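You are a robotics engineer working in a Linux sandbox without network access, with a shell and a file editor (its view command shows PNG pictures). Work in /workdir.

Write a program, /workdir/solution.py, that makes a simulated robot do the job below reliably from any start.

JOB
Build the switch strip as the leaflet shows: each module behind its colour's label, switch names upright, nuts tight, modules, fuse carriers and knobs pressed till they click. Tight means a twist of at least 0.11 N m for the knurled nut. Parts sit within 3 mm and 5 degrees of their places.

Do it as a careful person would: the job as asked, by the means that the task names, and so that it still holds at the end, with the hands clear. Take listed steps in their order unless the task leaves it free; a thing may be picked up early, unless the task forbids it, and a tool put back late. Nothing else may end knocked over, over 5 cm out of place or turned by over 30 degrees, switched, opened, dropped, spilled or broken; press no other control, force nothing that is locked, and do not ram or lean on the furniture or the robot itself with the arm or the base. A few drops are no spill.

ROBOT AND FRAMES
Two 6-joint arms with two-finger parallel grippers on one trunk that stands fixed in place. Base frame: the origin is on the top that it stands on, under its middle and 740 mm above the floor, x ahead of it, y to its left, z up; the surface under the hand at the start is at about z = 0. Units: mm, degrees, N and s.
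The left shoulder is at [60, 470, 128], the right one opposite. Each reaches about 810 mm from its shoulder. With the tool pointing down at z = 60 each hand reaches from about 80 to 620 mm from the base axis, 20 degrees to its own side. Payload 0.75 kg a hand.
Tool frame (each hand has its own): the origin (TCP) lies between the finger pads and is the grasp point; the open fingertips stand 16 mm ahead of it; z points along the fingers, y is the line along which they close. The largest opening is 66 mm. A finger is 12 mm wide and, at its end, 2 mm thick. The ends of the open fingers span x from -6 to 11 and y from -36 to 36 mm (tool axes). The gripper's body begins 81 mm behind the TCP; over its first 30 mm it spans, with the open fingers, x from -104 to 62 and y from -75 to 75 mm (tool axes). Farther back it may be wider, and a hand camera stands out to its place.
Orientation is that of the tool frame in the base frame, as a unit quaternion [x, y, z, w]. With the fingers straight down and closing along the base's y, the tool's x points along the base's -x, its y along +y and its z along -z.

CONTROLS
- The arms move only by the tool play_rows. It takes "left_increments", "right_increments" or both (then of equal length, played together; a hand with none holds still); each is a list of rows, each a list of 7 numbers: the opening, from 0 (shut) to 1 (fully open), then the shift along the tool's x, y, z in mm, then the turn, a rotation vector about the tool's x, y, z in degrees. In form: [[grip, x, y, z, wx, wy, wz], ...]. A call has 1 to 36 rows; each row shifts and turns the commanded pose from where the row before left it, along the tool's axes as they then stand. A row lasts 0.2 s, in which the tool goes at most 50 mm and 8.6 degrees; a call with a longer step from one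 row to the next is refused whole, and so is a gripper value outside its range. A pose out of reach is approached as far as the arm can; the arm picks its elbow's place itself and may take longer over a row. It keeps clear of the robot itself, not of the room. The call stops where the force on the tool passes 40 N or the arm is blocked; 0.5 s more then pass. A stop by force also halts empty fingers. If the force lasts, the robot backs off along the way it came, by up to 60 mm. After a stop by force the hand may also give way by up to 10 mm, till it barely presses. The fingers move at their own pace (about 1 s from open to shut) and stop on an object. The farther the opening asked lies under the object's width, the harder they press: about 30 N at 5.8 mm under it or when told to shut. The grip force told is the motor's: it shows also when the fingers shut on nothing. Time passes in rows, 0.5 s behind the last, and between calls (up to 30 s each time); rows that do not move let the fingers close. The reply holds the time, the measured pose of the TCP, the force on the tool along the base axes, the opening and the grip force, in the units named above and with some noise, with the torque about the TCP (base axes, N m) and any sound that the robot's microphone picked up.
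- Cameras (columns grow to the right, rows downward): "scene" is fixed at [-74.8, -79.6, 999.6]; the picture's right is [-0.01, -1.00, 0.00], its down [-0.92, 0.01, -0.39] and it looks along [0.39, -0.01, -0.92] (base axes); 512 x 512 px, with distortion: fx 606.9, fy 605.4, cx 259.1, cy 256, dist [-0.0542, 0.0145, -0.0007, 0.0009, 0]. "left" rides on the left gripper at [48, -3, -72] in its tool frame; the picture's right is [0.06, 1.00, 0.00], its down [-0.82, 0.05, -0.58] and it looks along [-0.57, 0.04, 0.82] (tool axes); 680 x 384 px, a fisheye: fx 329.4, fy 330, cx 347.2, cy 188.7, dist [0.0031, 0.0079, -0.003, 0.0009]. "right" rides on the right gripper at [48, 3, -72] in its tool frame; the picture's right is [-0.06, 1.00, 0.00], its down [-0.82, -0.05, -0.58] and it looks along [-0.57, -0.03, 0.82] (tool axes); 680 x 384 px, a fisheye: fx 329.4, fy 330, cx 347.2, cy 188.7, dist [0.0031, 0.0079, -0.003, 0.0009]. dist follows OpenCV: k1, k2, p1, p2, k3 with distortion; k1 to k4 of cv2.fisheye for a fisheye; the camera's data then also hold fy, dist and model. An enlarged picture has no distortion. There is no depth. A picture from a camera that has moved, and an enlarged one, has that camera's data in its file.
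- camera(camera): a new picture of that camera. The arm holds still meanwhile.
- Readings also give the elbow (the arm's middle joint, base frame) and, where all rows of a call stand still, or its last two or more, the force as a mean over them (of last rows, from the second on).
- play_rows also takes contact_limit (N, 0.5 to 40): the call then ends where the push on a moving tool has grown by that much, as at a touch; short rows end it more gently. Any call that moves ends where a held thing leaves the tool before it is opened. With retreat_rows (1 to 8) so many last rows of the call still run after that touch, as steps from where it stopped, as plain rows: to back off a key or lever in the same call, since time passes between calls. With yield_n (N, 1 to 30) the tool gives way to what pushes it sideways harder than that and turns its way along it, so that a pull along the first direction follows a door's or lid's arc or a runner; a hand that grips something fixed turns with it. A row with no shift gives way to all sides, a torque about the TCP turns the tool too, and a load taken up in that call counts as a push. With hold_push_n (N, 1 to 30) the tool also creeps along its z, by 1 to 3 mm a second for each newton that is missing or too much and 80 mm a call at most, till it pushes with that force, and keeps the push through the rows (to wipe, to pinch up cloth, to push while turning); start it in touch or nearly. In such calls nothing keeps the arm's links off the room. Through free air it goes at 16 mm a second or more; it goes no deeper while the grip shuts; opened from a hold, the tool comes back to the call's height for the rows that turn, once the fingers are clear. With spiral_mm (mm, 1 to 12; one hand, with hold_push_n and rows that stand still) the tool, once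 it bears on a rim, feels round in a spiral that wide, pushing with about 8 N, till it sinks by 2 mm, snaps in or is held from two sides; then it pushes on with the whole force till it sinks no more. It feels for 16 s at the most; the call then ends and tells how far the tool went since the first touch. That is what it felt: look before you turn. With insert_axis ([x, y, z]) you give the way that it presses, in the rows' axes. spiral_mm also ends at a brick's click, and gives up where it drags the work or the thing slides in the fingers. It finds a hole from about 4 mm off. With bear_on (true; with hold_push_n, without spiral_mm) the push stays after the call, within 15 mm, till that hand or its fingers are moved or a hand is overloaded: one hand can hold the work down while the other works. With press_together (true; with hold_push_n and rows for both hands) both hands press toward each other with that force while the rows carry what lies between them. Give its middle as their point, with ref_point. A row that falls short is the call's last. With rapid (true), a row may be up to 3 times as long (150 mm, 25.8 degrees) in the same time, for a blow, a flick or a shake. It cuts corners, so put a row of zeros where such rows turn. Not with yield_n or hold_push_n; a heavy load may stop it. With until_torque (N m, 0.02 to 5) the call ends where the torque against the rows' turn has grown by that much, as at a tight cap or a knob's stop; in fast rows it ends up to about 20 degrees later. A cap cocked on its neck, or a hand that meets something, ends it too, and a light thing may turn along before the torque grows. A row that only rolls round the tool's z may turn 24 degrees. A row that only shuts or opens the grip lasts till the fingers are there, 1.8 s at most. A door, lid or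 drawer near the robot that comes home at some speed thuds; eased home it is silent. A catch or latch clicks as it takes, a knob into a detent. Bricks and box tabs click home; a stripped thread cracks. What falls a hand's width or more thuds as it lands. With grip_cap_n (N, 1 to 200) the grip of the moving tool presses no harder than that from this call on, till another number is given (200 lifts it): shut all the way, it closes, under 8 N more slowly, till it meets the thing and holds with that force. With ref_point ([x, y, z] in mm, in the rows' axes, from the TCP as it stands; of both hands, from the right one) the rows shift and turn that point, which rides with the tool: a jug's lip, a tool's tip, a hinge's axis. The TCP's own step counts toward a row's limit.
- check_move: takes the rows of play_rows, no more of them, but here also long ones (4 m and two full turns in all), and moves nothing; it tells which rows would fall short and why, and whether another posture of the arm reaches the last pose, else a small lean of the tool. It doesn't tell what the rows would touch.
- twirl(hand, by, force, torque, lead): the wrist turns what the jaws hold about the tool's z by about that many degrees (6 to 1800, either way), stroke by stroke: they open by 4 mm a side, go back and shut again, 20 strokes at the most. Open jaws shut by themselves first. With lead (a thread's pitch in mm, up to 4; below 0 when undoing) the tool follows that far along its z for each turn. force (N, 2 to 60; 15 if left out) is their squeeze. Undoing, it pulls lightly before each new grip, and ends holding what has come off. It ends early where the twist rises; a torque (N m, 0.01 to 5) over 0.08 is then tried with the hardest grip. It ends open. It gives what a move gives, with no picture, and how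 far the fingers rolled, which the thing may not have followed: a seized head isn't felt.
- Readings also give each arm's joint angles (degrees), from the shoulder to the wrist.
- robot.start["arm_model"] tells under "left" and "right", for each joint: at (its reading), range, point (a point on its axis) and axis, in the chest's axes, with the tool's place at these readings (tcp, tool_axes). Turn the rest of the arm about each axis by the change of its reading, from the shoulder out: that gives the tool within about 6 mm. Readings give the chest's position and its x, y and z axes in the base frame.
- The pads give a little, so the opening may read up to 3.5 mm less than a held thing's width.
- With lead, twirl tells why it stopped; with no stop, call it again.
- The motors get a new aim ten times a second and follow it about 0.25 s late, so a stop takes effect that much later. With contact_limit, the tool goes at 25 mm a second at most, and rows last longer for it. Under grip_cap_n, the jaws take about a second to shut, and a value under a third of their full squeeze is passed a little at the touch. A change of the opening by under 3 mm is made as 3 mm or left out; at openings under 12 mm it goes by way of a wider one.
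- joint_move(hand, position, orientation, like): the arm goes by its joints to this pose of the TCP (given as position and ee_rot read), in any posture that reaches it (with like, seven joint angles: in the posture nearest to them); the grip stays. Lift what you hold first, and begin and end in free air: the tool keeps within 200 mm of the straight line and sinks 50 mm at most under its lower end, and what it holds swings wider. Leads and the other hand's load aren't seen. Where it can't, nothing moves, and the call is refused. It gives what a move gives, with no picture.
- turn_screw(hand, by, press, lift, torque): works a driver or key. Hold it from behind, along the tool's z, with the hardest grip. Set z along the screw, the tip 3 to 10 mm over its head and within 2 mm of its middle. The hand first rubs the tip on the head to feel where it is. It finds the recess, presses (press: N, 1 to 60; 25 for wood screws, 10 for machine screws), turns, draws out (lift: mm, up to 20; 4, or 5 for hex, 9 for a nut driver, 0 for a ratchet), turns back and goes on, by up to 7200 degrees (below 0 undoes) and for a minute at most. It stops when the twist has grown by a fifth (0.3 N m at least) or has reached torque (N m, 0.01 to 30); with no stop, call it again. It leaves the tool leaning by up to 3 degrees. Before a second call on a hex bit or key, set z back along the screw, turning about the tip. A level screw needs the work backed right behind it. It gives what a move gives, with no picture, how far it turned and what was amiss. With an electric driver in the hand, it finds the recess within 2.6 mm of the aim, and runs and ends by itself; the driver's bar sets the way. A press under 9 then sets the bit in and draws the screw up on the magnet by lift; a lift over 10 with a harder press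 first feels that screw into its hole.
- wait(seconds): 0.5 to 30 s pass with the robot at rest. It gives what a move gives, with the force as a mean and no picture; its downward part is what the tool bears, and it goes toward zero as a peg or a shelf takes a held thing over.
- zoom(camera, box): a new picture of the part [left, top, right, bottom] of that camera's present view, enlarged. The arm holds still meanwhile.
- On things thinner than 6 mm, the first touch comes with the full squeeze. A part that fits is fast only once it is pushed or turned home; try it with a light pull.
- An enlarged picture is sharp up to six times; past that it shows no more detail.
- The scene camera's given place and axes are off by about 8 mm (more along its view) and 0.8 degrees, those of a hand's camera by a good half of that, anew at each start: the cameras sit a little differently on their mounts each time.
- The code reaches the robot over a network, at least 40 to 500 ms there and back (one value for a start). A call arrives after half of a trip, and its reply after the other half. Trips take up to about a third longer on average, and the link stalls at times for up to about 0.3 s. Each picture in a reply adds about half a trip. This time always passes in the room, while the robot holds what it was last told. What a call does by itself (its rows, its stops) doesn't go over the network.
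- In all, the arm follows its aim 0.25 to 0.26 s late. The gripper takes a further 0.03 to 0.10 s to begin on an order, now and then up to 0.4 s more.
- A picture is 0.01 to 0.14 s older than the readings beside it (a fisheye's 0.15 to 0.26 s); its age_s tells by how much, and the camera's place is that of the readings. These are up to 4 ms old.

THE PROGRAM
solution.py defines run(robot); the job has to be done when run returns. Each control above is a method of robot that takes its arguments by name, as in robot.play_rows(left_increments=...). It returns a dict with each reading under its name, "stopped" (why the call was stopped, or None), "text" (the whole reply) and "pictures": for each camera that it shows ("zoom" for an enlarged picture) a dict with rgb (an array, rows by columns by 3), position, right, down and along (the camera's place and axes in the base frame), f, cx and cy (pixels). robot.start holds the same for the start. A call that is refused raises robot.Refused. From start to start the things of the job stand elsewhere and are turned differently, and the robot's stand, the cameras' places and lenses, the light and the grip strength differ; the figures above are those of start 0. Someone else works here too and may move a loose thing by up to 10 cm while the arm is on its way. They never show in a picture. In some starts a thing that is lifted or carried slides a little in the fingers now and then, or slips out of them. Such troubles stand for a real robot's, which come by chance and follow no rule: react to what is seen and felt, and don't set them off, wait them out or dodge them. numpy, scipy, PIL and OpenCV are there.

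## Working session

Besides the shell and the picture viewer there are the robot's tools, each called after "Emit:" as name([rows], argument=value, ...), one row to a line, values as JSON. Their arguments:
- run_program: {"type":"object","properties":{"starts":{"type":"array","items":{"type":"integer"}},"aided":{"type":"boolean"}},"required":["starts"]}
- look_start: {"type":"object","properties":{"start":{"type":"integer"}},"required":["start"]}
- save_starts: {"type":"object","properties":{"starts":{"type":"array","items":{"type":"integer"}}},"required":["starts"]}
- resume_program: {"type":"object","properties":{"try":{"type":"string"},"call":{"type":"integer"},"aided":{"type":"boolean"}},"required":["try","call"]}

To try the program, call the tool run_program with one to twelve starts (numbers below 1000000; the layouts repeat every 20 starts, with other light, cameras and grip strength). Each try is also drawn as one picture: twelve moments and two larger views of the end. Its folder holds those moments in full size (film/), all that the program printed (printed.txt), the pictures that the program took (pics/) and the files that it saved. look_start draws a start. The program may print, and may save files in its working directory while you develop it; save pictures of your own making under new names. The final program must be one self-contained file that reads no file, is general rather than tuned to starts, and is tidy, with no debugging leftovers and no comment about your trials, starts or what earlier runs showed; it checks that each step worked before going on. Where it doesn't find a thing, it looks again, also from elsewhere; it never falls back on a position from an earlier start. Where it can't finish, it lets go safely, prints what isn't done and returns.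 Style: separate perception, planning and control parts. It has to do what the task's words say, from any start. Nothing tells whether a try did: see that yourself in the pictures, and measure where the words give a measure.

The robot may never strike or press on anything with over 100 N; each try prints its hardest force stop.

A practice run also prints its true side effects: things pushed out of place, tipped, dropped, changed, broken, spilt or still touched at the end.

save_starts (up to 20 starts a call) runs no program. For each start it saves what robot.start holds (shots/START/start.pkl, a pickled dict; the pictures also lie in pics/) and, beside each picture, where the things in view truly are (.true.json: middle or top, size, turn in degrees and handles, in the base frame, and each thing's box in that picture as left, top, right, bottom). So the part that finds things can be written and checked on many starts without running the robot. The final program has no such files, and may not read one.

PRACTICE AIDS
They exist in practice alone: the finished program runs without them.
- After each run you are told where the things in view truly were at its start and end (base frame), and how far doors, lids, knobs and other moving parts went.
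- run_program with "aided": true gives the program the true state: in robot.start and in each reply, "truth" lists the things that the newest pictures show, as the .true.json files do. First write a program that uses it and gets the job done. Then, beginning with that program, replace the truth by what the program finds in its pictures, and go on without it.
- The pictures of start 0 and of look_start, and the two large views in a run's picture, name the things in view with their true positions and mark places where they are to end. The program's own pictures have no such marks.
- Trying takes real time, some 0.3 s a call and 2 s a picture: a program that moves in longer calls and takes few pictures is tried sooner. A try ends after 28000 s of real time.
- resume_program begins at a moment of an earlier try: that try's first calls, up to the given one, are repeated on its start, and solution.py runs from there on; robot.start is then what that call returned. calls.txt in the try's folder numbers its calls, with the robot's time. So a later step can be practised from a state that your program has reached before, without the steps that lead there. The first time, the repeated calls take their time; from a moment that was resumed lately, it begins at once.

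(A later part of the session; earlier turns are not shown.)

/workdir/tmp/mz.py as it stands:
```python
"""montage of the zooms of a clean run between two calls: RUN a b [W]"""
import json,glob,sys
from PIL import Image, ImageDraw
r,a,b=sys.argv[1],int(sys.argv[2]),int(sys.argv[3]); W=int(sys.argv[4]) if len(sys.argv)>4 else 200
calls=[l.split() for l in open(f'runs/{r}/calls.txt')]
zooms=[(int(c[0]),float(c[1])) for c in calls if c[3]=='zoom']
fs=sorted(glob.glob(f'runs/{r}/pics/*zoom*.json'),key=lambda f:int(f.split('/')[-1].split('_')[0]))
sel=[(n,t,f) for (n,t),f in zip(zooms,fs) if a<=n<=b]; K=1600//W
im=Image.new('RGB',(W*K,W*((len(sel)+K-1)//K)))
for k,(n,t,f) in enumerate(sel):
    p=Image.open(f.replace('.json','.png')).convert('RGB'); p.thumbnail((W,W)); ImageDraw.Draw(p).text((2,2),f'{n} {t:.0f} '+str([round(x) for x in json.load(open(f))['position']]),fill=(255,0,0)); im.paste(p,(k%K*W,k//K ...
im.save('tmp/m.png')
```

Emit:
run_program(starts=[288,289,290,291,292,293,294,295,296,297,298,299], aided=false)

```text
start 288: the program ran to its end; ended at 1999 s after 873 calls; force stops 0; side effects: none; picture: runs/076_start288/film.png
truly, at the start (base frame, mm): brass fascia middle [412.0, -386.0, 7.0], turned -88.0 degrees; red switch module middle [232.0, -458.0, 20.0], turned -66.0 degrees; yellow switch module middle [373.0, -16.0, 12.0], turned 108.0 degrees; blue switch module middle [168.0, 110.0, 20.0], turned -120.0 degrees; green switch module middle [308.0, 81.0, 12.0], turned 22.0 degrees; white pilot lamp middle [99.0, -236.0, 12.0], turned -136.0 degrees; orange fuse holder middle [400.0, 148.0, 12.0], turned -17.0 degrees; brown fuse holder middle [83.0, -155.0, 12.0], turned -177.0 degrees; black dimmer module middle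 [187.0, -364.0, 30.0], turned -74.0 degrees; teal dimmer module middle [272.0, 166.0, 30.0], turned -65.0 degrees; orange fuse carrier middle [240.0, -351.0, 14.0], turned -93.0 degrees; brown fuse carrier middle [215.0, -229.0, 14.0], turned -65.0 degrees; knurled nut middle [353.0, -91.0, 5.0], turned -78.0 degrees; knurled nut middle [197.0, -88.0, 5.0], turned -66.0 degrees; dimmer knob middle [361.0, -168.0, 9.0], turned 179.0 degrees; dimmer knob middle [210.0, -180.0, 9.0], turned -92.0 degrees
truly, at the end (base frame, mm): brass fascia middle [300.0, -150.0, 37.0], turned -90.0 degrees; red switch module middle [300.0, -66.0, 29.0], turned -89.0 degrees; yellow switch module middle [300.0, -94.0, 28.0], turned -90.0 degrees; blue switch module middle [300.0, -206.0, 28.0], turned -90.0 degrees; green switch module middle [300.0, -234.0, 28.0], turned -90.0 degrees; white pilot lamp middle [300.0, -150.0, 28.0], turned -90.0 degrees; orange fuse holder middle [300.0, -122.0, 26.0], turned -89.0 degrees; brown fuse holder middle [300.0, -178.0, 26.0], turned 90.0 degrees; teal dimmer module middle [300.0, -280.0, 38.0], turned 90.0 degrees; orange fuse carrier middle [300.0, -122.0, 42.0], turned -91.0 degrees; brown fuse carrier middle [300.0, -178.0, 42.0], turned -89.0 degrees; knurled nut middle [300.0, -20.0, 48.0], turned 40.0 degrees; knurled nut middle [300.0, -280.0, 48.0], turned 138.0 degrees; dimmer knob middle [300.0, -280.0, 66.0], turned -177.0 degrees; dimmer knob middle [300.0, -20.0, 66.0], turned 46.0 degrees
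The switch strip is built.

start 289: the program ran to its end; ended at 2872 s after 997 calls; force stops 0; side effects: none; picture: runs/076_start289/film.png
truly, at the start (base frame, mm): brass fascia middle [389.0, -220.0, 7.0], turned 93.0 degrees; red switch module middle [297.0, -328.0, 20.0], turned -67.0 degrees; yellow switch module middle [375.0, 37.0, 20.0], turned -55.0 degrees; blue switch module middle [135.0, 78.0, 20.0], turned -113.0 degrees; green switch module middle [207.0, 63.0, 12.0], turned -32.0 degrees; white pilot lamp middle [169.0, -336.0, 12.0], turned 173.0 degrees; orange fuse holder middle [355.0, 126.0, 12.0], turned 26.0 degrees; brown fuse holder middle [229.0, -470.0, 12.0], turned 67.0 degrees; black dimmer module middle [232.0, -320.0, 30.0], turned -105.0 degrees; teal dimmer module middle [292.0, 174.0, 30.0], turned -117.0 degrees; orange fuse carrier middle [127.0, -165.0, 6.0], turned 96.0 degrees; brown fuse carrier middle [226.0, -261.0, 14.0], turned -68.0 degrees; knurled nut middle [193.0, -12.0, 5.0], turned -73.0 degrees; knurled nut middle [244.0, -47.0, 5.0], turned 73.0 degrees; dimmer knob middle [241.0, -127.0, 9.0], turned -78.0 degrees; dimmer knob middle [161.0, -113.0, 9.0], turned -109.0 degrees
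truly, at the end (base frame, mm): brass fascia middle [300.0, -100.0, 37.0], turned -90.0 degrees; red switch module middle [300.0, -16.0, 28.0], turned -90.0 degrees; yellow switch module middle [300.0, -44.0, 28.0], turned -90.0 degrees; blue switch module middle [300.0, -156.0, 28.0], turned -90.0 degrees; green switch module middle [300.0, -184.0, 28.0], turned -90.0 degrees; white pilot lamp middle [300.0, -100.0, 28.0], turned -90.0 degrees; orange fuse holder middle [300.0, -72.0, 26.0], turned -90.0 degrees; brown fuse holder middle [300.0, -128.0, 26.0], turned -90.0 degrees; black dimmer module middle [300.0, 30.0, 38.0], turned 90.0 degrees; teal dimmer module middle [300.0, -230.0, 38.0], turned -90.0 degrees; orange fuse carrier middle [300.0, -72.0, 42.0], turned -89.0 degrees; brown fuse carrier middle [300.0, -128.0, 42.0], turned -90.0 degrees; knurled nut middle [300.0, -230.0, 48.0], turned -179.0 degrees; knurled nut middle [300.0, 30.0, 48.0], turned 57.0 degrees; dimmer knob middle [300.0, 30.0, 66.0], turned -60.0 degrees; dimmer knob middle [300.0, -230.0, 66.0], turned -97.0 degrees
green switch at +84 mm: stopped in row 16 (right hand): the held thing left the tool; the commanded pose is now the measured one
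brass knob at +130 mm: stopped in row 9 (right hand): the held thing left the tool; the commanded pose is now the measured one
The switch strip is built.

start 290: the program ran to its end; ended at 1936 s after 834 calls; force stops 0; side effects: none; picture: runs/076_start290/film.png
truly, at the start (base frame, mm): brass fascia middle [382.0, -158.0, 7.0], turned 83.0 degrees; red switch module middle [191.0, -370.0, 20.0], turned -78.0 degrees; yellow switch module middle [442.0, 79.0, 20.0], turned -110.0 degrees; blue switch module middle [278.0, 232.0, 20.0], turned -119.0 degrees; green switch module middle [226.0, 54.0, 20.0], turned -61.0 degrees; white pilot lamp middle [64.0, -208.0, 12.0], turned -167.0 degrees; orange fuse holder middle [322.0, 297.0, 12.0], turned -172.0 degrees; brown fuse holder middle [106.0, 40.0, 12.0], turned -141.0 degrees; black dimmer module middle [250.0, -372.0, 30.0], turned -101.0 degrees; teal dimmer module middle [328.0, 178.0, 30.0], turned -88.0 degrees; orange fuse carrier middle [256.0, -284.0, 6.0], turned -9.0 degrees; brown fuse carrier middle [180.0, -181.0, 14.0], turned -103.0 degrees; knurled nut middle [148.0, -129.0, 5.0], turned -88.0 degrees; knurled nut middle [256.0, -73.0, 5.0], turned -60.0 degrees; dimmer knob middle [208.0, -127.0, 9.0], turned -163.0 degrees; dimmer knob middle [165.0, -74.0, 9.0], turned -114.0 degrees
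truly, at the end (base frame, mm): brass fascia middle [300.0, -100.0, 37.0], turned 90.0 degrees; red switch module middle [300.0, -16.0, 29.0], turned -90.0 degrees; yellow switch module middle [300.0, -44.0, 29.0], turned -90.0 degrees; blue switch module middle [300.0, -156.0, 28.0], turned -90.0 degrees; green switch module middle [300.0, -184.0, 28.0], turned -90.0 degrees; white pilot lamp middle [300.0, -100.0, 28.0], turned 90.0 degrees; orange fuse holder middle [300.0, -72.0, 26.0], turned -90.0 degrees; brown fuse holder middle [300.0, -128.0, 26.0], turned 90.0 degrees; teal dimmer module middle [300.0, -230.0, 38.0], turned -90.0 degrees; orange fuse carrier middle [300.0, -72.0, 41.0], turned -90.0 degrees; brown fuse carrier middle [300.0, -128.0, 42.0], turned -90.0 degrees; knurled nut middle [300.0, 30.0, 48.0], turned 107.0 degrees; knurled nut middle [300.0, -230.0, 48.0], turned 132.0 degrees; dimmer knob middle [300.0, -230.0, 66.0], turned 179.0 degrees; dimmer knob middle [300.0, 30.0, 66.0], turned -179.0 degrees
The switch strip is built.

start 291: the program ran to its end; ended at 2189 s after 997 calls; force stops 0; side effects: none; picture: runs/076_start291/film.png
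truly, at the start (base frame, mm): brass fascia middle [467.0, -112.0, 7.0], turned 86.0 degrees; red switch module middle [369.0, -331.0, 20.0], turned -115.0 degrees; yellow switch module middle [414.0, 87.0, 20.0], turned -61.0 degrees; blue switch module middle [140.0, 127.0, 12.0], turned -111.0 degrees; green switch module middle [233.0, 88.0, 12.0], turned 42.0 degrees; white pilot lamp middle [170.0, -167.0, 12.0], turned 140.0 degrees; orange fuse holder middle [507.0, 143.0, 12.0], turned -125.0 degrees; brown fuse holder middle [105.0, -317.0, 12.0], turned 144.0 degrees; black dimmer module middle [282.0, -350.0, 30.0], turned -67.0 degrees; teal dimmer module middle [362.0, 200.0, 30.0], turned -101.0 degrees; orange fuse carrier middle [275.0, -282.0, 14.0], turned -63.0 degrees; brown fuse carrier middle [280.0, -73.0, 14.0], turned -83.0 degrees; knurled nut middle [260.0, 15.0, 5.0], turned -92.0 degrees; knurled nut middle [301.0, -13.0, 5.0], turned -88.0 degrees; dimmer knob middle [232.0, -99.0, 9.0], turned -103.0 degrees; dimmer knob middle [299.0, -154.0, 9.0], turned -95.0 degrees
truly, at the end (base frame, mm): brass fascia middle [350.0, -100.0, 37.0], turned 90.0 degrees; red switch module middle [350.0, -16.0, 29.0], turned -90.0 degrees; yellow switch module middle [350.0, -44.0, 28.0], turned -90.0 degrees; blue switch module middle [350.0, -156.0, 29.0], turned -91.0 degrees; green switch module middle [350.0, -184.0, 28.0], turned -90.0 degrees; white pilot lamp middle [350.0, -100.0, 28.0], turned 90.0 degrees; orange fuse holder middle [350.0, -72.0, 26.0], turned -90.0 degrees; brown fuse holder middle [350.0, -128.0, 26.0], turned 89.0 degrees; teal dimmer module middle [350.0, -230.0, 38.0], turned 90.0 degrees; orange fuse carrier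 middle [350.0, -72.0, 42.0], turned -90.0 degrees; brown fuse carrier middle [350.0, -128.0, 42.0], turned -91.0 degrees; knurled nut middle [350.0, -230.0, 48.0], turned 44.0 degrees; knurled nut middle [350.0, 30.0, 49.0], turned -157.0 degrees; dimmer knob middle [350.0, 30.0, 66.0], turned -26.0 degrees; dimmer knob middle [350.0, -230.0, 66.0], turned 69.0 degrees
blue switch at +56 mm: something is in the way
The switch strip is built.

start 292: the program ran to its end; ended at 2185 s after 864 calls; force stops 0; side effects: none; picture: runs/076_start292/film.png
truly, at the start (base frame, mm): brass fascia middle [448.0, 63.0, 7.0], turned -85.0 degrees; red switch module middle [325.0, -262.0, 20.0], turned -81.0 degrees; yellow switch module middle [238.0, 225.0, 20.0], turned -78.0 degrees; blue switch module middle [268.0, 333.0, 20.0], turned -94.0 degrees; green switch module middle [199.0, 143.0, 20.0], turned -68.0 degrees; white pilot lamp middle [184.0, -50.0, 12.0], turned -33.0 degrees; orange fuse holder middle [107.0, 49.0, 12.0], turned 141.0 degrees; brown fuse holder middle [496.0, -411.0, 12.0], turned 108.0 degrees; black dimmer module middle [125.0, -282.0, 12.0], turned 162.0 degrees; teal dimmer module middle [404.0, 312.0, 12.0], turned 75.0 degrees; orange fuse carrier middle [327.0, -196.0, 14.0], turned -106.0 degrees; brown fuse carrier middle [240.0, -99.0, 14.0], turned -89.0 degrees; knurled nut middle [213.0, 68.0, 5.0], turned -57.0 degrees; knurled nut middle [256.0, 21.0, 5.0], turned -130.0 degrees; dimmer knob middle [276.0, -52.0, 9.0], turned -82.0 degrees; dimmer knob middle [302.0, 39.0, 9.0], turned -92.0 degrees
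truly, at the end (base frame, mm): brass fascia middle [350.0, -1.0, 37.0], turned -90.0 degrees; red switch module middle [350.0, 84.0, 28.0], turned -91.0 degrees; yellow switch module middle [350.0, 56.0, 28.0], turned -90.0 degrees; blue switch module middle [350.0, -56.0, 28.0], turned -90.0 degrees; green switch module middle [350.0, -84.0, 29.0], turned -90.0 degrees; white pilot lamp middle [350.0, 0.0, 28.0], turned 90.0 degrees; orange fuse holder middle [350.0, 28.0, 26.0], turned 90.0 degrees; brown fuse holder middle [350.0, -28.0, 26.0], turned 90.0 degrees; teal dimmer module middle [350.0, -130.0, 38.0], turned -90.0 degrees; orange fuse carrier middle [350.0, 28.0, 41.0], turned -90.0 degrees; brown fuse carrier middle [350.0, -28.0, 41.0], turned -89.0 degrees; knurled nut middle [350.0, 130.0, 48.0], turned -104.0 degrees; knurled nut middle [350.0, -130.0, 49.0], turned 34.0 degrees; dimmer knob middle [350.0, -130.0, 66.0], turned -143.0 degrees; dimmer knob middle [350.0, 130.0, 66.0], turned -122.0 degrees
blue switch at +56 mm: it is no longer where it was
The switch strip is built.

start 293: the program ran to its end; ended at 2097 s after 919 calls; force stops 0; side effects: none; picture: runs/076_start293/film.png
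truly, at the start (base frame, mm): brass fascia middle [410.0, -136.0, 7.0], turned -91.0 degrees; red switch module middle [343.0, -413.0, 20.0], turned -118.0 degrees; yellow switch module middle [345.0, 104.0, 12.0], turned -118.0 degrees; blue switch module middle [150.0, 178.0, 20.0], turned -115.0 degrees; green switch module middle [245.0, 84.0, 20.0], turned -107.0 degrees; white pilot lamp middle [120.0, -190.0, 12.0], turned -152.0 degrees; orange fuse holder middle [441.0, 152.0, 12.0], turned 57.0 degrees; brown fuse holder middle [379.0, -340.0, 12.0], turned -18.0 degrees; black dimmer module middle [232.0, -303.0, 30.0], turned -118.0 degrees; teal dimmer module middle [342.0, 174.0, 12.0], turned -164.0 degrees; orange fuse carrier middle [202.0, -218.0, 6.0], turned -38.0 degrees; brown fuse carrier middle [194.0, -88.0, 14.0], turned -106.0 degrees; knurled nut middle [225.0, -135.0, 5.0], turned -103.0 degrees; knurled nut middle [262.0, -90.0, 5.0], turned -108.0 degrees; dimmer knob middle [305.0, -215.0, 9.0], turned -85.0 degrees; dimmer knob middle [274.0, -138.0, 9.0], turned -69.0 degrees
truly, at the end (base frame, mm): brass fascia middle [350.0, -100.0, 37.0], turned 90.0 degrees; red switch module middle [350.0, -16.0, 28.0], turned -90.0 degrees; yellow switch module middle [350.0, -44.0, 28.0], turned -90.0 degrees; blue switch module middle [350.0, -156.0, 28.0], turned -90.0 degrees; green switch module middle [350.0, -184.0, 28.0], turned -90.0 degrees; white pilot lamp middle [350.0, -100.0, 28.0], turned -90.0 degrees; orange fuse holder middle [350.0, -72.0, 26.0], turned 91.0 degrees; brown fuse holder middle [350.0, -128.0, 26.0], turned -91.0 degrees; black dimmer module middle [350.0, 30.0, 38.0], turned -90.0 degrees; teal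 dimmer module middle [350.0, -230.0, 38.0], turned -90.0 degrees; orange fuse carrier middle [350.0, -72.0, 42.0], turned -89.0 degrees; brown fuse carrier middle [350.0, -128.0, 41.0], turned -89.0 degrees; knurled nut middle [350.0, 30.0, 49.0], turned -116.0 degrees; knurled nut middle [350.0, -230.0, 48.0], turned 117.0 degrees; dimmer knob middle [350.0, -230.0, 66.0], turned 157.0 degrees; dimmer knob middle [350.0, 30.0, 66.0], turned 10.0 degrees
The switch strip is built.

start 294: the program ran to its end; ended at 2139 s after 959 calls; force stops 0; side effects: none; picture: runs/076_start294/film.png
truly, at the start (base frame, mm): brass fascia middle [393.0, 95.0, 7.0], turned -83.0 degrees; red switch module middle [393.0, -421.0, 20.0], turned -123.0 degrees; yellow switch module middle [279.0, 137.0, 20.0], turned -90.0 degrees; blue switch module middle [118.0, 85.0, 20.0], turned -112.0 degrees; green switch module middle [220.0, 43.0, 20.0], turned -123.0 degrees; white pilot lamp middle [455.0, -310.0, 12.0], turned 20.0 degrees; orange fuse holder middle [222.0, 196.0, 12.0], turned -177.0 degrees; brown fuse holder middle [431.0, -240.0, 12.0], turned 84.0 degrees; black dimmer module middle [229.0, -404.0, 30.0], turned -99.0 degrees; teal dimmer module middle [282.0, 201.0, 30.0], turned -85.0 degrees; orange fuse carrier middle [154.0, -259.0, 6.0], turned 29.0 degrees; brown fuse carrier middle [121.0, -126.0, 14.0], turned -77.0 degrees; knurled nut middle [340.0, -123.0, 5.0], turned -69.0 degrees; knurled nut middle [219.0, -13.0, 5.0], turned -129.0 degrees; dimmer knob middle [175.0, -120.0, 9.0], turned -104.0 degrees; dimmer knob middle [168.0, -33.0, 9.0], turned 76.0 degrees
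truly, at the end (base frame, mm): brass fascia middle [300.0, -100.0, 37.0], turned 90.0 degrees; red switch module middle [300.0, -16.0, 28.0], turned -90.0 degrees; yellow switch module middle [300.0, -44.0, 28.0], turned -90.0 degrees; blue switch module middle [300.0, -156.0, 28.0], turned -90.0 degrees; green switch module middle [300.0, -184.0, 28.0], turned -89.0 degrees; white pilot lamp middle [300.0, -100.0, 28.0], turned -90.0 degrees; orange fuse holder middle [300.0, -72.0, 26.0], turned 90.0 degrees; brown fuse holder middle [300.0, -128.0, 26.0], turned -90.0 degrees; teal dimmer module middle [300.0, -230.0, 38.0], turned -90.0 degrees; orange fuse carrier middle [300.0, -72.0, 42.0], turned -90.0 degrees; brown fuse carrier middle [300.0, -128.0, 42.0], turned -89.0 degrees; knurled nut middle [300.0, -230.0, 48.0], turned 161.0 degrees; knurled nut middle [300.0, 30.0, 49.0], turned -108.0 degrees; dimmer knob middle [300.0, -230.0, 66.0], turned 168.0 degrees; dimmer knob middle [300.0, 30.0, 66.0], turned -124.0 degrees
steel nut at -130 mm: it does not come tight
The switch strip is built.

start 295: the program ran to its end; ended at 1964 s after 901 calls; force stops 0; side effects: none; picture: runs/076_start295/film.png
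truly, at the start (base frame, mm): brass fascia middle [447.0, -73.0, 7.0], turned 94.0 degrees; red switch module middle [436.0, -341.0, 20.0], turned -107.0 degrees; yellow switch module middle [252.0, 138.0, 20.0], turned -117.0 degrees; blue switch module middle [361.0, 142.0, 20.0], turned -107.0 degrees; green switch module middle [156.0, -24.0, 20.0], turned -87.0 degrees; white pilot lamp middle [190.0, -335.0, 12.0], turned 173.0 degrees; orange fuse holder middle [136.0, 193.0, 12.0], turned 169.0 degrees; brown fuse holder middle [133.0, -240.0, 12.0], turned -50.0 degrees; black dimmer module middle [283.0, -364.0, 30.0], turned -54.0 degrees; teal dimmer module middle [391.0, 244.0, 12.0], turned 111.0 degrees; orange fuse carrier middle [174.0, -116.0, 14.0], turned -106.0 degrees; brown fuse carrier middle [264.0, -212.0, 6.0], turned 43.0 degrees; knurled nut middle [297.0, -27.0, 5.0], turned -108.0 degrees; knurled nut middle [249.0, -49.0, 5.0], turned 76.0 degrees; dimmer knob middle [265.0, -148.0, 9.0], turned -112.0 degrees; dimmer knob middle [219.0, 0.0, 9.0], turned -170.0 degrees
truly, at the end (base frame, mm): brass fascia middle [350.0, -100.0, 37.0], turned 90.0 degrees; red switch module middle [350.0, -16.0, 28.0], turned -90.0 degrees; yellow switch module middle [350.0, -44.0, 28.0], turned -90.0 degrees; blue switch module middle [350.0, -156.0, 28.0], turned -90.0 degrees; green switch module middle [350.0, -184.0, 28.0], turned -90.0 degrees; white pilot lamp middle [350.0, -100.0, 28.0], turned 90.0 degrees; orange fuse holder middle [350.0, -72.0, 26.0], turned -90.0 degrees; brown fuse holder middle [350.0, -128.0, 26.0], turned 90.0 degrees; teal dimmer module middle [350.0, -230.0, 38.0], turned -90.0 degrees; orange fuse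 carrier middle [350.0, -72.0, 42.0], turned -90.0 degrees; brown fuse carrier middle [350.0, -128.0, 42.0], turned -89.0 degrees; knurled nut middle [350.0, -230.0, 48.0], turned -46.0 degrees; knurled nut middle [350.0, 30.0, 49.0], turned 6.0 degrees; dimmer knob middle [350.0, -230.0, 66.0], turned -20.0 degrees; dimmer knob middle [350.0, 30.0, 66.0], turned 100.0 degrees
blue switch at +56 mm: it does not sit in the fingers as it should
The switch strip is built.

start 296: the program ran to its end; ended at 2209 s after 968 calls; force stops 0; side effects: none; picture: runs/076_start296/film.png
truly, at the start (base frame, mm): brass fascia middle [405.0, 43.0, 7.0], turned -79.0 degrees; red switch module middle [341.0, -256.0, 20.0], turned -126.0 degrees; yellow switch module middle [294.0, 214.0, 20.0], turned -102.0 degrees; blue switch module middle [118.0, 120.0, 12.0], turned -95.0 degrees; green switch module middle [113.0, 5.0, 20.0], turned -103.0 degrees; white pilot lamp middle [238.0, -420.0, 12.0], turned -100.0 degrees; orange fuse holder middle [210.0, 100.0, 12.0], turned 164.0 degrees; brown fuse holder middle [136.0, -351.0, 12.0], turned 62.0 degrees; black dimmer module middle [277.0, -272.0, 30.0], turned -113.0 degrees; teal dimmer module middle [355.0, 239.0, 30.0], turned -82.0 degrees; orange fuse carrier middle [61.0, -150.0, 6.0], turned 105.0 degrees; brown fuse carrier middle [189.0, -194.0, 6.0], turned -49.0 degrees; knurled nut middle [221.0, 45.0, 5.0], turned -77.0 degrees; knurled nut middle [208.0, -48.0, 5.0], turned -161.0 degrees; dimmer knob middle [239.0, -99.0, 9.0], turned -105.0 degrees; dimmer knob middle [134.0, -115.0, 9.0], turned 93.0 degrees
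truly, at the end (base frame, mm): brass fascia middle [300.0, -50.0, 37.0], turned 90.0 degrees; red switch module middle [300.0, 34.0, 28.0], turned -90.0 degrees; yellow switch module middle [300.0, 6.0, 29.0], turned -90.0 degrees; blue switch module middle [300.0, -106.0, 29.0], turned -90.0 degrees; green switch module middle [300.0, -134.0, 29.0], turned -90.0 degrees; white pilot lamp middle [300.0, -50.0, 28.0], turned -90.0 degrees; orange fuse holder middle [300.0, -22.0, 26.0], turned 90.0 degrees; brown fuse holder middle [300.0, -78.0, 26.0], turned -90.0 degrees; teal dimmer module middle [300.0, -180.0, 37.0], turned 89.0 degrees; orange fuse carrier middle [300.0, -22.0, 42.0], turned -90.0 degrees; brown fuse carrier middle [300.0, -78.0, 42.0], turned -90.0 degrees; knurled nut middle [300.0, -180.0, 49.0], turned 137.0 degrees; knurled nut middle [300.0, 80.0, 48.0], turned 22.0 degrees; dimmer knob middle [300.0, 80.0, 66.0], turned -120.0 degrees; dimmer knob middle [300.0, -180.0, 65.0], turned 70.0 degrees
The switch strip is built.

start 297: the program ran to its end; ended at 2276 s after 898 calls; force stops 1, the hardest at 40 N; side effects: none; picture: runs/076_start297/film.png
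truly, at the start (base frame, mm): brass fascia middle [377.0, 59.0, 7.0], turned -91.0 degrees; red switch module middle [212.0, -161.0, 12.0], turned 132.0 degrees; yellow switch module middle [340.0, 284.0, 12.0], turned -38.0 degrees; blue switch module middle [224.0, 327.0, 20.0], turned -123.0 degrees; green switch module middle [87.0, 105.0, 12.0], turned 27.0 degrees; white pilot lamp middle [279.0, -247.0, 12.0], turned 134.0 degrees; orange fuse holder middle [196.0, 218.0, 12.0], turned -22.0 degrees; brown fuse holder middle [94.0, -323.0, 12.0], turned -111.0 degrees; black dimmer module middle [78.0, -223.0, 30.0], turned -92.0 degrees; teal dimmer module middle [344.0, 368.0, 30.0], turned -54.0 degrees; orange fuse carrier middle [350.0, -156.0, 14.0], turned -106.0 degrees; brown fuse carrier middle [223.0, -55.0, 6.0], turned 135.0 degrees; knurled nut middle [145.0, 81.0, 5.0], turned -76.0 degrees; knurled nut middle [201.0, 123.0, 5.0], turned -105.0 degrees; dimmer knob middle [207.0, 8.0, 9.0], turned 74.0 degrees; dimmer knob middle [151.0, 33.0, 9.0], turned -68.0 degrees
truly, at the end (base frame, mm): brass fascia middle [300.0, 50.0, 37.0], turned -90.0 degrees; red switch module middle [300.0, 134.0, 28.0], turned -90.0 degrees; yellow switch module middle [300.0, 106.0, 28.0], turned -90.0 degrees; blue switch module middle [300.0, -6.0, 28.0], turned -90.0 degrees; green switch module middle [300.0, -34.0, 28.0], turned -89.0 degrees; white pilot lamp middle [300.0, 50.0, 28.0], turned -89.0 degrees; orange fuse holder middle [300.0, 78.0, 26.0], turned -90.0 degrees; brown fuse holder middle [300.0, 22.0, 26.0], turned -90.0 degrees; teal dimmer module middle [300.0, -80.0, 38.0], turned 90.0 degrees; orange fuse carrier middle [300.0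, 78.0, 41.0], turned -90.0 degrees; brown fuse carrier middle [300.0, 22.0, 41.0], turned -90.0 degrees; knurled nut middle [300.0, -80.0, 48.0], turned 59.0 degrees; knurled nut middle [300.0, 180.0, 49.0], turned 77.0 degrees; dimmer knob middle [300.0, 180.0, 66.0], turned 58.0 degrees; dimmer knob middle [300.0, -80.0, 66.0], turned -177.0 degrees
yellow switch at -56 mm: it is no longer where it was
The switch strip is built.

start 298: the program ran to its end; ended at 2266 s after 881 calls; force stops 0; side effects: none; picture: runs/076_start298/film.png
truly, at the start (base frame, mm): brass fascia middle [443.0, 32.0, 7.0], turned 93.0 degrees; red switch module middle [410.0, -403.0, 20.0], turned -55.0 degrees; yellow switch module middle [333.0, 61.0, 20.0], turned -97.0 degrees; blue switch module middle [209.0, 92.0, 20.0], turned -99.0 degrees; green switch module middle [254.0, 16.0, 12.0], turned -158.0 degrees; white pilot lamp middle [495.0, -493.0, 12.0], turned -159.0 degrees; orange fuse holder middle [73.0, -82.0, 12.0], turned 152.0 degrees; brown fuse holder middle [503.0, -400.0, 12.0], turned -81.0 degrees; black dimmer module middle [273.0, -406.0, 30.0], turned -76.0 degrees; teal dimmer module middle [326.0, 172.0, 12.0], turned 66.0 degrees; orange fuse carrier middle [343.0, -382.0, 6.0], turned -83.0 degrees; brown fuse carrier middle [239.0, -263.0, 14.0], turned -81.0 degrees; knurled nut middle [225.0, -96.0, 5.0], turned -92.0 degrees; knurled nut middle [310.0, -84.0, 5.0], turned -98.0 degrees; dimmer knob middle [290.0, -185.0, 9.0], turned -118.0 degrees; dimmer knob middle [237.0, -205.0, 9.0], turned 67.0 degrees
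truly, at the end (base frame, mm): brass fascia middle [350.0, -150.0, 37.0], turned -90.0 degrees; red switch module middle [350.0, -66.0, 28.0], turned -89.0 degrees; yellow switch module middle [350.0, -94.0, 28.0], turned -90.0 degrees; blue switch module middle [350.0, -206.0, 28.0], turned -90.0 degrees; green switch module middle [350.0, -234.0, 28.0], turned -90.0 degrees; white pilot lamp middle [350.0, -150.0, 28.0], turned -90.0 degrees; orange fuse holder middle [350.0, -122.0, 26.0], turned -90.0 degrees; brown fuse holder middle [350.0, -178.0, 26.0], turned -90.0 degrees; black dimmer module middle [350.0, -20.0, 38.0], turned 90.0 degrees; teal dimmer module middle [350.0, -280.0, 38.0], turned -91.0 degrees; orange fuse carrier middle [350.0, -122.0, 42.0], turned -89.0 degrees; brown fuse carrier middle [350.0, -178.0, 42.0], turned -91.0 degrees; knurled nut middle [350.0, -20.0, 49.0], turned 136.0 degrees; knurled nut middle [350.0, -280.0, 48.0], turned -95.0 degrees; dimmer knob middle [350.0, -280.0, 66.0], turned 137.0 degrees; dimmer knob middle [350.0, -20.0, 66.0], turned 93.0 degrees
The switch strip is built.

start 299: the program ran to its end; ended at 2013 s after 922 calls; force stops 0; side effects: none; picture: runs/076_start299/film.png
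truly, at the start (base frame, mm): brass fascia middle [449.0, -168.0, 7.0], turned -75.0 degrees; red switch module middle [300.0, -403.0, 12.0], turned -107.0 degrees; yellow switch module middle [243.0, 109.0, 20.0], turned -99.0 degrees; blue switch module middle [313.0, 188.0, 20.0], turned -123.0 degrees; green switch module middle [219.0, -65.0, 20.0], turned -58.0 degrees; white pilot lamp middle [398.0, -422.0, 12.0], turned -173.0 degrees; orange fuse holder middle [502.0, 221.0, 12.0], turned -45.0 degrees; brown fuse holder middle [317.0, -272.0, 12.0], turned 177.0 degrees; black dimmer module middle [193.0, -355.0, 12.0], turned 136.0 degrees; teal dimmer module middle [420.0, 127.0, 30.0], turned -79.0 degrees; orange fuse carrier middle [221.0, -248.0, 14.0], turned -78.0 degrees; brown fuse carrier middle [288.0, -200.0, 14.0], turned -88.0 degrees; knurled nut middle [273.0, 25.0, 5.0], turned -73.0 degrees; knurled nut middle [282.0, -53.0, 5.0], turned -117.0 degrees; dimmer knob middle [287.0, -130.0, 9.0], turned -171.0 degrees; dimmer knob middle [173.0, -158.0, 9.0], turned 34.0 degrees
truly, at the end (base frame, mm): brass fascia middle [350.0, -100.0, 37.0], turned 90.0 degrees; red switch module middle [350.0, -16.0, 28.0], turned -90.0 degrees; yellow switch module middle [350.0, -44.0, 28.0], turned -90.0 degrees; blue switch module middle [350.0, -156.0, 28.0], turned -90.0 degrees; green switch module middle [350.0, -184.0, 28.0], turned -90.0 degrees; white pilot lamp middle [350.0, -100.0, 28.0], turned -90.0 degrees; orange fuse holder middle [350.0, -72.0, 26.0], turned 90.0 degrees; brown fuse holder middle [350.0, -128.0, 26.0], turned -90.0 degrees; teal dimmer module middle [350.0, -230.0, 38.0], turned 90.0 degrees; orange fuse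 carrier middle [350.0, -72.0, 42.0], turned -90.0 degrees; brown fuse carrier middle [350.0, -128.0, 42.0], turned -90.0 degrees; knurled nut middle [350.0, 30.0, 49.0], turned -73.0 degrees; knurled nut middle [350.0, -230.0, 49.0], turned -132.0 degrees; dimmer knob middle [350.0, 30.0, 66.0], turned 172.0 degrees; dimmer knob middle [350.0, -230.0, 66.0], turned 33.0 degrees
The switch strip is built.
```

```bash
cd /workdir && python3 -m tmp.lf3 076; for s in 297 291 294; do echo "== $s"; awk 'NF>4' runs/076_start$s/calls.txt | cut -c1-230 | head -12; done; head -5 runs/076_start297/calls.txt; sed -n '/def tighten/,/def recover/p' solution.py; sed -n '/    def roll/,/def view(/p' solution.py
```

```text
076/288:0.3  076/289:0.2  076/290:0.1  076/291:0.2  076/292:0.2  076/293:0.2  076/294:0.2  076/295:0.2  076/296:0.2  076/297:0.1  076/298:0.3  076/299:0.4
== 297
== 291
== 294
1 1.9 s play_rows
2 6.7 s play_rows
3 7.0 s zoom
4 19.1 s play_rows
5 19.4 s zoom
    def tighten(self, seat):
        """Runs a nut down its thread, stroke by stroke, until it resists. Tells whether it withstands a further try."""
        arm, tool, end = plan_strokes(self.traffic.arms, Terrain(self.world), self.world.strip @ seat.place)
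        start, trying, idle_twists = arm.posture(tool)[5], False, [0.15]
        self.hover(arm, shift(z=20) @ tool)
        seat.height = min(seat.height, THREAD_LENGTH)
        for _ in range(16):
            # A nut spins best near the wrist's axis, but takes a twist best at the middle of the fingertips.
            hold = shift(z=seat.height + 1.5) @ tool @ shift(x=-2.8 if trying else -0.9)
            arm.set_grip(NUT.size[0] + PLAY)
            self.descend(arm, hold, Z * PINCH[2, 3], 0.8, 1.3, 1.5)
            arm.set_grip(0)
            if arm.opening < NUT.size[0] - 4:
                raise Interrupted("the fingers did not close on the nut")
            stop = arm.roll(start + 20 * DEG if trying else end, 2.5 if trying else 8.5, until_torque=NUT_TWIST)
            seat.height = max(seat.height - (arm.motors[5] - start) / (360 * DEG) * THREAD_PITCH, 0)
            resisted = "torque" in stop or arm.twist > np.median(idle_twists) + NUT_TWIST
            if not (stop or resisted):
                idle_twists.append(arm.twist)
            if arm.opening < NUT.size[0] - 4:
                self.rise(arm)
            self.let_go(arm, NUT.size[0])
            if trying and resisted:
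                break
            trying = bool(stop) or resisted
            arm.roll(start, 20)
        else:
            resisted = False
        self.rise(arm)
        return resisted

    def recover(self, arm):
    def roll(self, angle, pace, **options):
        """Turns the last joint to an angle, by at most pace degrees a row. Tells why it stopped short, if it did."""
        way = (angle - self.motors[5]) / DEG
        count = min(int(abs(way) / pace) + 1, 36)
        self.rows(np.tile((0, 0, 0, 0, 0, np.clip(way / count, -pace, pace)), (count, 1)), **options)
        self._feel_lead()
        return self.reply["stopped"] or ""

    def view(self, box, blockers=()):
```

View /workdir/runs/076_start297/film.png

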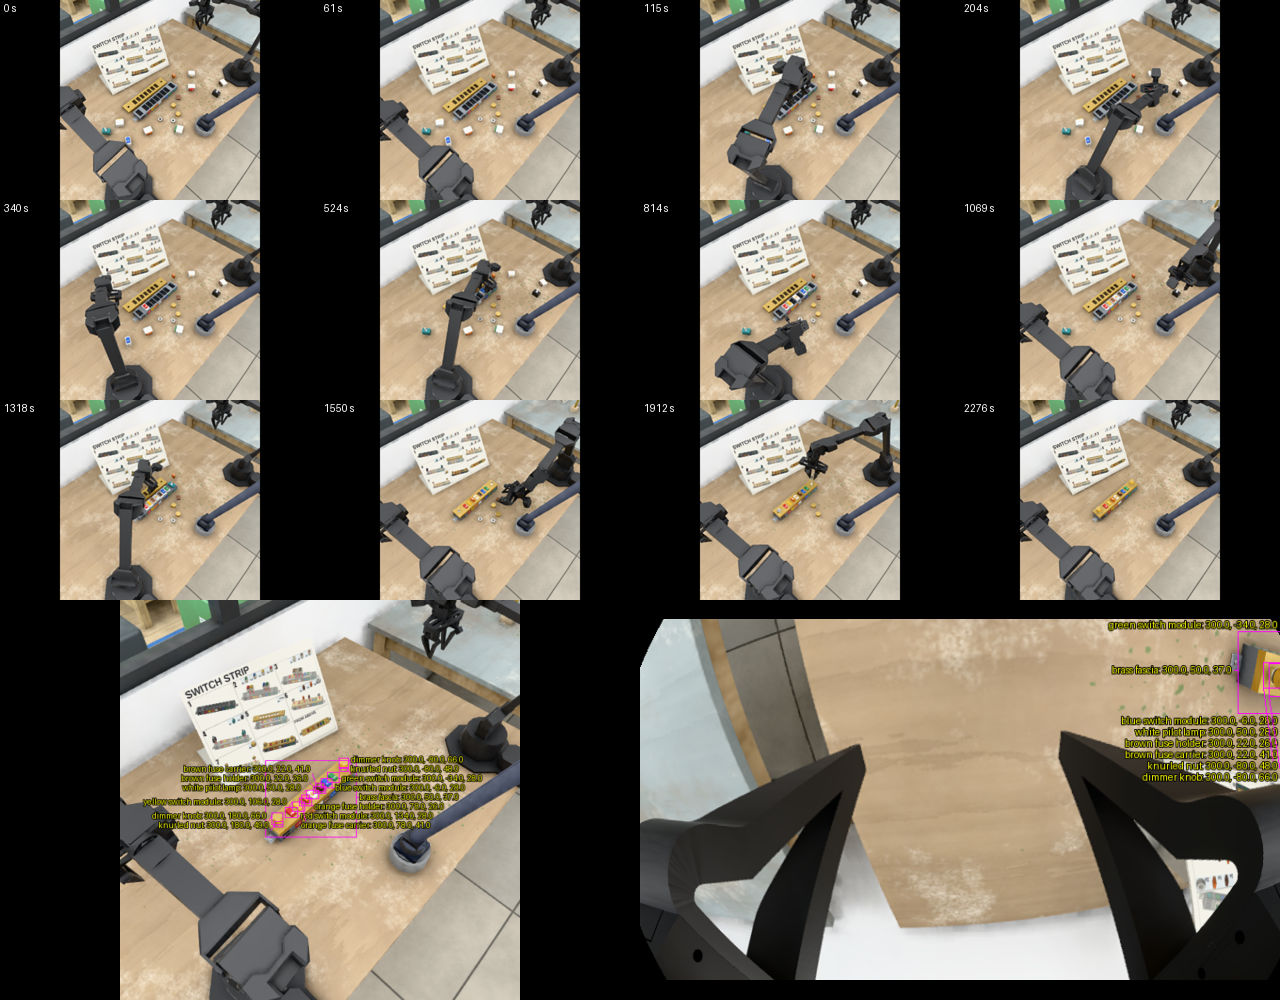

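```bash
cd /workdir && python3 - <<'EOF'
L=[l.split() for l in open('runs/076_start294/calls.txt')]
print([int(l[0]) for l in L if l[3]=='zoom' and int(l[0])>540])
print(' '.join(f"{l[0]}:{float(l[1])-float(p[1]):.1f}{'z' if l[3]=='zoom' else ''}" for p,l in zip(L,L[1:]) if 620<int(l[0])<930))
EOF
sed -n '/def press_home/,/def tighten/p' solution.py; grep -n "in the way" solution.py; sed -n '/    def _play/,/def follow/p' solution.py; sed -n '/    def settle/,/def roll/p' solution.py; grep -n "NUT_TWIST =\|THREAD_\w* *[,=]" solution.py | head -3
```

```text
[542, 553, 555, 563, 586, 588, 590, 598, 616, 618, 621, 628, 766, 768, 771, 792, 800, 808, 811, 820, 899, 907, 927, 936]
621:0.2z 622:1.4 623:1.8 624:1.8 625:1.2 626:1.2 627:5.7 628:0.1z 629:1.8 630:1.7 631:1.2 632:3.4 633:17.0 634:1.0 635:1.0 636:1.5 637:1.0 638:5.9 639:1.2 640:2.3 641:1.8 642:1.0 643:9.2 644:1.1 645:3.6 646:0.8 647:1.5 648:1.2 649:1.0 650:10.5 651:1.0 652:3.6 653:0.9 654:1.4 655:1.4 656:1.0 657:9.6 658:1.0 659:3.7 660:0.8 661:1.5 662:1.2 663:1.0 664:10.1 665:1.0 666:3.6 667:0.8 668:1.5 669:1.2 670:1.2 671:1.2 672:1.2 673:1.3 674:1.0 675:7.6 676:1.1 677:3.6 678:0.8 679:1.4 680:1.3 681:1.0 682:10.8 683:1.0 684:3.7 685:0.8 686:1.4 687:1.3 688:1.2 689:1.4 690:12.0 691:1.0 692:3.7 693:0.8 694:1.4 695:1.2 696:1.0 697:11.2 698:1.4 699:1.2 700:3.5 701:0.8 702:2.4 703:1.6 704:1.3 705:1.2 706:2.7 707:1.0 708:0.8 709:0.8 710:1.3 711:1.2 712:1.1 713:2.1 714:1.0 715:1.0 716:0.9 717:1.4 718:1.2 719:1.3 720:1.0 721:3.0 722:1.1 723:0.8 724:0.8 725:1.4 726:1.2 727:1.3 728:1.2 729:1.2 730:1.1 731:1.0 732:0.8 733:0.8 734:1.5 735:1.2 736:1.2 737:3.1 738:1.0 739:0.8 740:0.9 741:1.2 742:1.2 743:1.3 744:1.0 745:1.0 746:1.1 747:0.8 748:0.8 749:1.5 750:1.2 751:1.0 752:3.4 753:1.1 754:0.8 755:0.8 756:1.6 757:1.2 758:1.3 759:1.0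 760:1.0 761:1.0 762:0.9 763:1.6 764:1.5 765:4.3 766:0.1z 767:2.7 768:0.1z 769:4.8 770:5.5 771:0.1z 772:5.9 773:6.0 774:1.3 775:2.2 776:1.8 777:1.2 778:1.1 779:1.0 780:1.1 781:0.9 782:0.9 783:1.4 784:1.2 785:1.2 786:1.1 787:1.0 788:1.1 789:1.4 790:7.4 791:5.5 792:0.2z 793:1.5 794:3.0 795:1.9 796:1.2 797:1.0 798:2.1 799:3.1 800:0.0z 801:1.7 802:1.6 803:1.5 804:1.0 805:1.4 806:1.1 807:3.4 808:0.1z 809:8.7 810:1.6 811:0.1z 812:1.4 813:1.9 814:1.8 815:1.2 816:1.3 817:1.1 818:1.3 819:4.7 820:0.1z 821:1.9 822:1.8 823:3.4 824:8.1 825:1.0 826:1.0 827:1.6 828:1.0 829:4.3 830:1.0 831:2.0 832:1.7 833:1.2 834:1.3 835:1.0 836:13.2 837:1.0 838:3.6 839:0.9 840:1.4 841:1.2 842:1.0 843:13.4 844:1.1 845:3.9 846:0.8 847:1.3 848:1.2 849:1.1 850:13.6 851:1.0 852:3.6 853:0.8 854:1.3 855:1.2 856:1.2 857:1.1 858:14.9 859:1.0 860:3.7 861:0.8 862:1.3 863:1.0 864:12.8 865:1.2 866:3.7 867:0.8 868:1.3 869:1.2 870:1.1 871:12.4 872:1.2 873:3.7 874:0.8 875:1.4 876:1.2 877:1.3 878:1.2 879:1.0 880:13.7 881:1.0 882:3.7 883:0.8 884:1.4 885:1.2 886:1.2 887:11.4 888:1.0 889:3.0 890:0.8 891:1.6 892:1.1 893:3.9 894:1.0 895:1.7 896:7.7 897:7.9 898:1.4 899:0.1z 900:1.4 901:1.9 902:1.8 903:1.2 904:1.0 905:1.3 906:7.9 907:0.1z 908:1.6 909:1.7 910:1.8 911:17.8 912:1.1 913:1.0 914:1.6 915:1.1 916:1.4 917:1.0 918:1.5 919:1.8 920:1.2 921:2.1 922:1.8 923:2.2 924:1.3 925:6.7 926:5.7 927:0.1z 928:1.6 929:2.0
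    def press_home(self, move, seat):
        """Presses on a part with the fingertips, harder each time. Tells whether it has clicked."""
        arm, kind = move.arm, seat.kind
        touch = shift(z=kind.size[2] - kind.collar) @ move.target @ move.grasp.tool
        self.hover(arm, shift(z=seat.height) @ touch)
        arm.set_grip(kind.fingertips)
        for limit in (31, 34, 37):
            if arm.heard_click or seat.height < -4:
                break
            self.descend(arm, shift(z=seat.height + 6) @ touch, PINCH[:3, 3], 1.0, 3.0, 1.5)
            with contextlib.suppress(Interrupted):
                arm.line(shift(z=min(seat.height, 5) - 2) @ touch, pace=2)
                force, home = 11, arm.heard_click
                while not home and max(force, arm.force[2]) < limit and seat.height > -4:
                    # The click may come a little short of the stop; one more push then takes the part there.
                    home = arm.heard_click
                    arm.bear_down(force)
                    seat.height = arm.tool[2, 3] - touch[2, 3]
                    home |= arm.heard_click and seat.height < 1
                    force += np.clip((limit + 3 - arm.force[2]) / 2.5, 1, 4)
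            arm.bear_down(0)
        self.rise(arm)
        return arm.heard_click

    def tighten(self, seat):
408:    """An enlarged (pinhole) picture, the true pose of its camera and the solids known to be in the way."""
1493:        raise Interrupted("something is in the way at its seat")
2115:                raise Interrupted("something is in the way")
    def _play(self, commands, **options):
        """Sends commanded postures as rows, the first one counted from the command that stands."""
        while len(commands):
            standing = self.motors + self.lead
            gap = offset(*self.kinematics.forward([standing, commands[0]]))
            count = int(max(norm(gap[:3]) / 45, norm(gap[3:]) / (8 * DEG))) + 1
            batch, commands = np.split(np.vstack([np.linspace(standing, commands[0], count + 1), commands[1:]]), [37])
            poses = self.kinematics.forward(batch)
            self.rows([offset(a, b) / MM_AND_DEG for a, b in zip(poses, poses[1:])], **options)
            self.lead = batch[-1] - self.motors
            if self.reply["stopped"]:
                self._feel_lead()
                raise Interrupted(self.reply["stopped"])

    def follow(self, postures, rest=2, **options):
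    def settle(self, tool, point, within, level, angle, tries=10):
        """Corrects by the readings until a point that rides with the tool is where a pose close by puts it."""
        owed = np.zeros(3)
        for attempt in range(tries):
            miss = offset(self.tool @ shift(*point), tool @ shift(*point)) / (1 + attempt / tries)
            way = tool[:3, :3] @ miss[:3]
            if norm(miss[3:]) > angle * DEG:
                self.line(tool)
            elif norm(way[:2]) > within or abs(way[2]) > level:
                before = self.motors
                frame, points, axes = self.kinematics.chain(before + self.model.errors[:6])
                slopes = np.cross(axes[:3], apply(frame, point) - points[:3])
                step = np.linalg.solve(slopes.T, way)
                step = np.where(np.abs(step) * norm(slopes) > 0.3, step, 0)
                # A joint that a load kept from stirring at the last try is asked for that much more.
                step += np.where(owed * step > 0, owed, 0)
                self.follow([before + np.r_[step, 0, 0, 0]])
                stuck = (np.abs(self.motors - before)[:3] < 0.2 * np.abs(step)) & (abs(way[2]) > level)
                owed = np.where(stuck, np.clip(step, -0.4 * DEG, 0.4 * DEG), 0)
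            else:
                return
        if norm(way[:2]) > 3 or abs(way[2]) > level + 2:
            raise Interrupted("the hand does not come to its place")

        self.grip = float(np.clip(opening, 0, FULL_OPENING))
        self.rows(np.zeros((1, 6)))

    def _feel_lead(self):
        self.lead = np.r_[self.felt_lead, 0, 0, 0]

    def bear_down(self, force):
        """Loads shoulder and elbow so that the fingers press straight down on what they touch."""
        tool, points, axes = self.kinematics.chain(self.motors)
        torques = np.cross(axes[:3], tool[:3, 3] - points[:3]) @ -Z * force
        lead = np.r_[torques / self.STIFFNESS, 0, 0, 0] + self.friction(self.motors) * (0, 1, 1, 0, 0, 0) * (force > 0)
        count = int(np.abs(lead - self.lead).max() / (0.6 * DEG)) + 1
        self._play(self.motors + np.vstack([np.linspace(self.lead, lead, count + 1)[1:], lead, lead]))

    def feel_in(self, width):
        """Bears lightly along the fingers and feels round in a spiral until what they hold sinks into its hole."""
        self.rows(np.zeros((2, 6)), hold_push_n=3, spiral_mm=width)
        self._feel_lead()

    def roll(self, angle, pace, **options):
209:THREAD_PITCH, THREAD_LENGTH = 0.75, 4.7
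210:NUT_TWIST = 0.135   # N m, with a margin over the 0.11 that counts as tight
2297:            seat.height = max(seat.height - (arm.motors[5] - start) / (360 * DEG) * THREAD_PITCH, 0)
```

```bash
cd /workdir && sed -n 2108,2122p solution.py; python3 - <<'EOF'
L=[l.split() for l in open('runs/076_start297/calls.txt')]
seg=[];out=[]
for p,l in zip(L,L[1:]):
    if l[3]=='zoom':
        if len(seg)>13 and len(seg)<40: print(seg[0][0],' '.join('%.1f'%d for _,d in seg))
        seg=[]
    else: seg.append((l[0],float(l[1])-float(p[1])))
print(seg[0][0],' '.join('%.1f'%d for _,d in seg))
EOF
python3 tmp/mz.py 076_start291 90 330 200
```

```text
    @staticmethod
    def descend(arm, tool, point, within, level, angle):
        """Comes straight down to a pose, slowly at the end, and brings a point on the tool into place."""
        height = arm.tool[2, 3] - tool[2, 3]
        if height > 12:
            arm.line(shift(z=height - 5) @ tool, shift(z=6) @ tool, pace=6)
            if arm.tool[2, 3] > tool[2, 3] + 14:
                raise Interrupted("something is in the way")
        arm.line(tool, pace=2)
        arm.settle(tool, point, within, level, angle)

    def _view_of(self, arm, kind, place, half_width, blockers=()):
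        if kind is FASCIA:
            return arm.view(self.AHEAD, blockers)
        return arm.view_of(kind.middle(place), half_width, blockers)
90 2.3 1.9 1.4 2.1 15.1 1.2 1.3 1.7 1.3 1.7 1.0 2.1 2.1 2.5 1.8 1.7 2.3 1.7 3.9
166 2.5 1.8 2.1 10.1 1.2 1.3 1.7 1.3 1.6 1.1 2.1 2.0 2.7 1.9 1.7 2.2 1.7 4.2
195 2.6 1.5 1.4 1.9 7.4 1.3 1.3 1.6 1.3 1.7 1.1 1.8 2.1 2.5 1.9 1.6 2.7 1.7 3.7
249 2.4 1.9 1.5 1.4 1.5 1.8 4.3 1.2 1.3 1.7 1.2 1.7 1.1 2.1 2.0 1.5 3.1 1.8 1.9 2.5 1.7 6.0
304 2.2 2.1 1.4 1.5 2.1 9.2 1.2 1.3 1.7 1.3 1.7 1.0 2.1 2.1 1.4 2.1 2.1 2.3 1.7 4.0
353 2.5 2.0 2.1 11.9 1.3 1.3 1.7 1.2 1.7 1.1 1.7 2.0 1.5 2.5 1.6 1.7 2.5 1.5 6.0 4.1
405 2.5 2.1 1.4 1.5 1.5 1.8 5.1 1.3 1.3 1.6 1.3 1.7 1.1 1.6 2.1 1.5 2.8 1.9 1.7 2.4 1.7 7.0 4.5
457 2.3 2.1 1.4 1.5 2.1 9.4 1.3 1.3 2.0 1.3 1.7 1.1 2.4 2.1 2.5 1.6 1.7 2.3 1.9 4.0
510 2.0 1.9 1.5 1.4 1.9 3.1 1.2 1.3 2.1 1.7 1.7 1.0 2.5 2.1 3.0 1.9 1.7 2.4 1.9 7.2 4.7
587 2.8 1.4 1.5 2.1 6.3 1.3 1.2 1.7 1.3 1.7 1.3 1.6 1.9 2.5 1.9 2.0 1.5 21.5 6.6
653 2.8 2.1 6.8 1.3 1.2 1.7 1.3 1.7 1.3 2.4 1.5 2.3 2.0 2.3 1.5 3.8
854 1.9 1.9 2.1 18.0 1.3 2.1 1.7 1.3 1.7 1.2 1.7 2.1 2.2 1.9 2.1 1.5 5.5 7.6
883 2.0 1.8 2.1 1.3 1.2 1.9 1.3 1.6 1.3 2.3 2.3 2.0 2.3 1.5 1.5 6.5
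```

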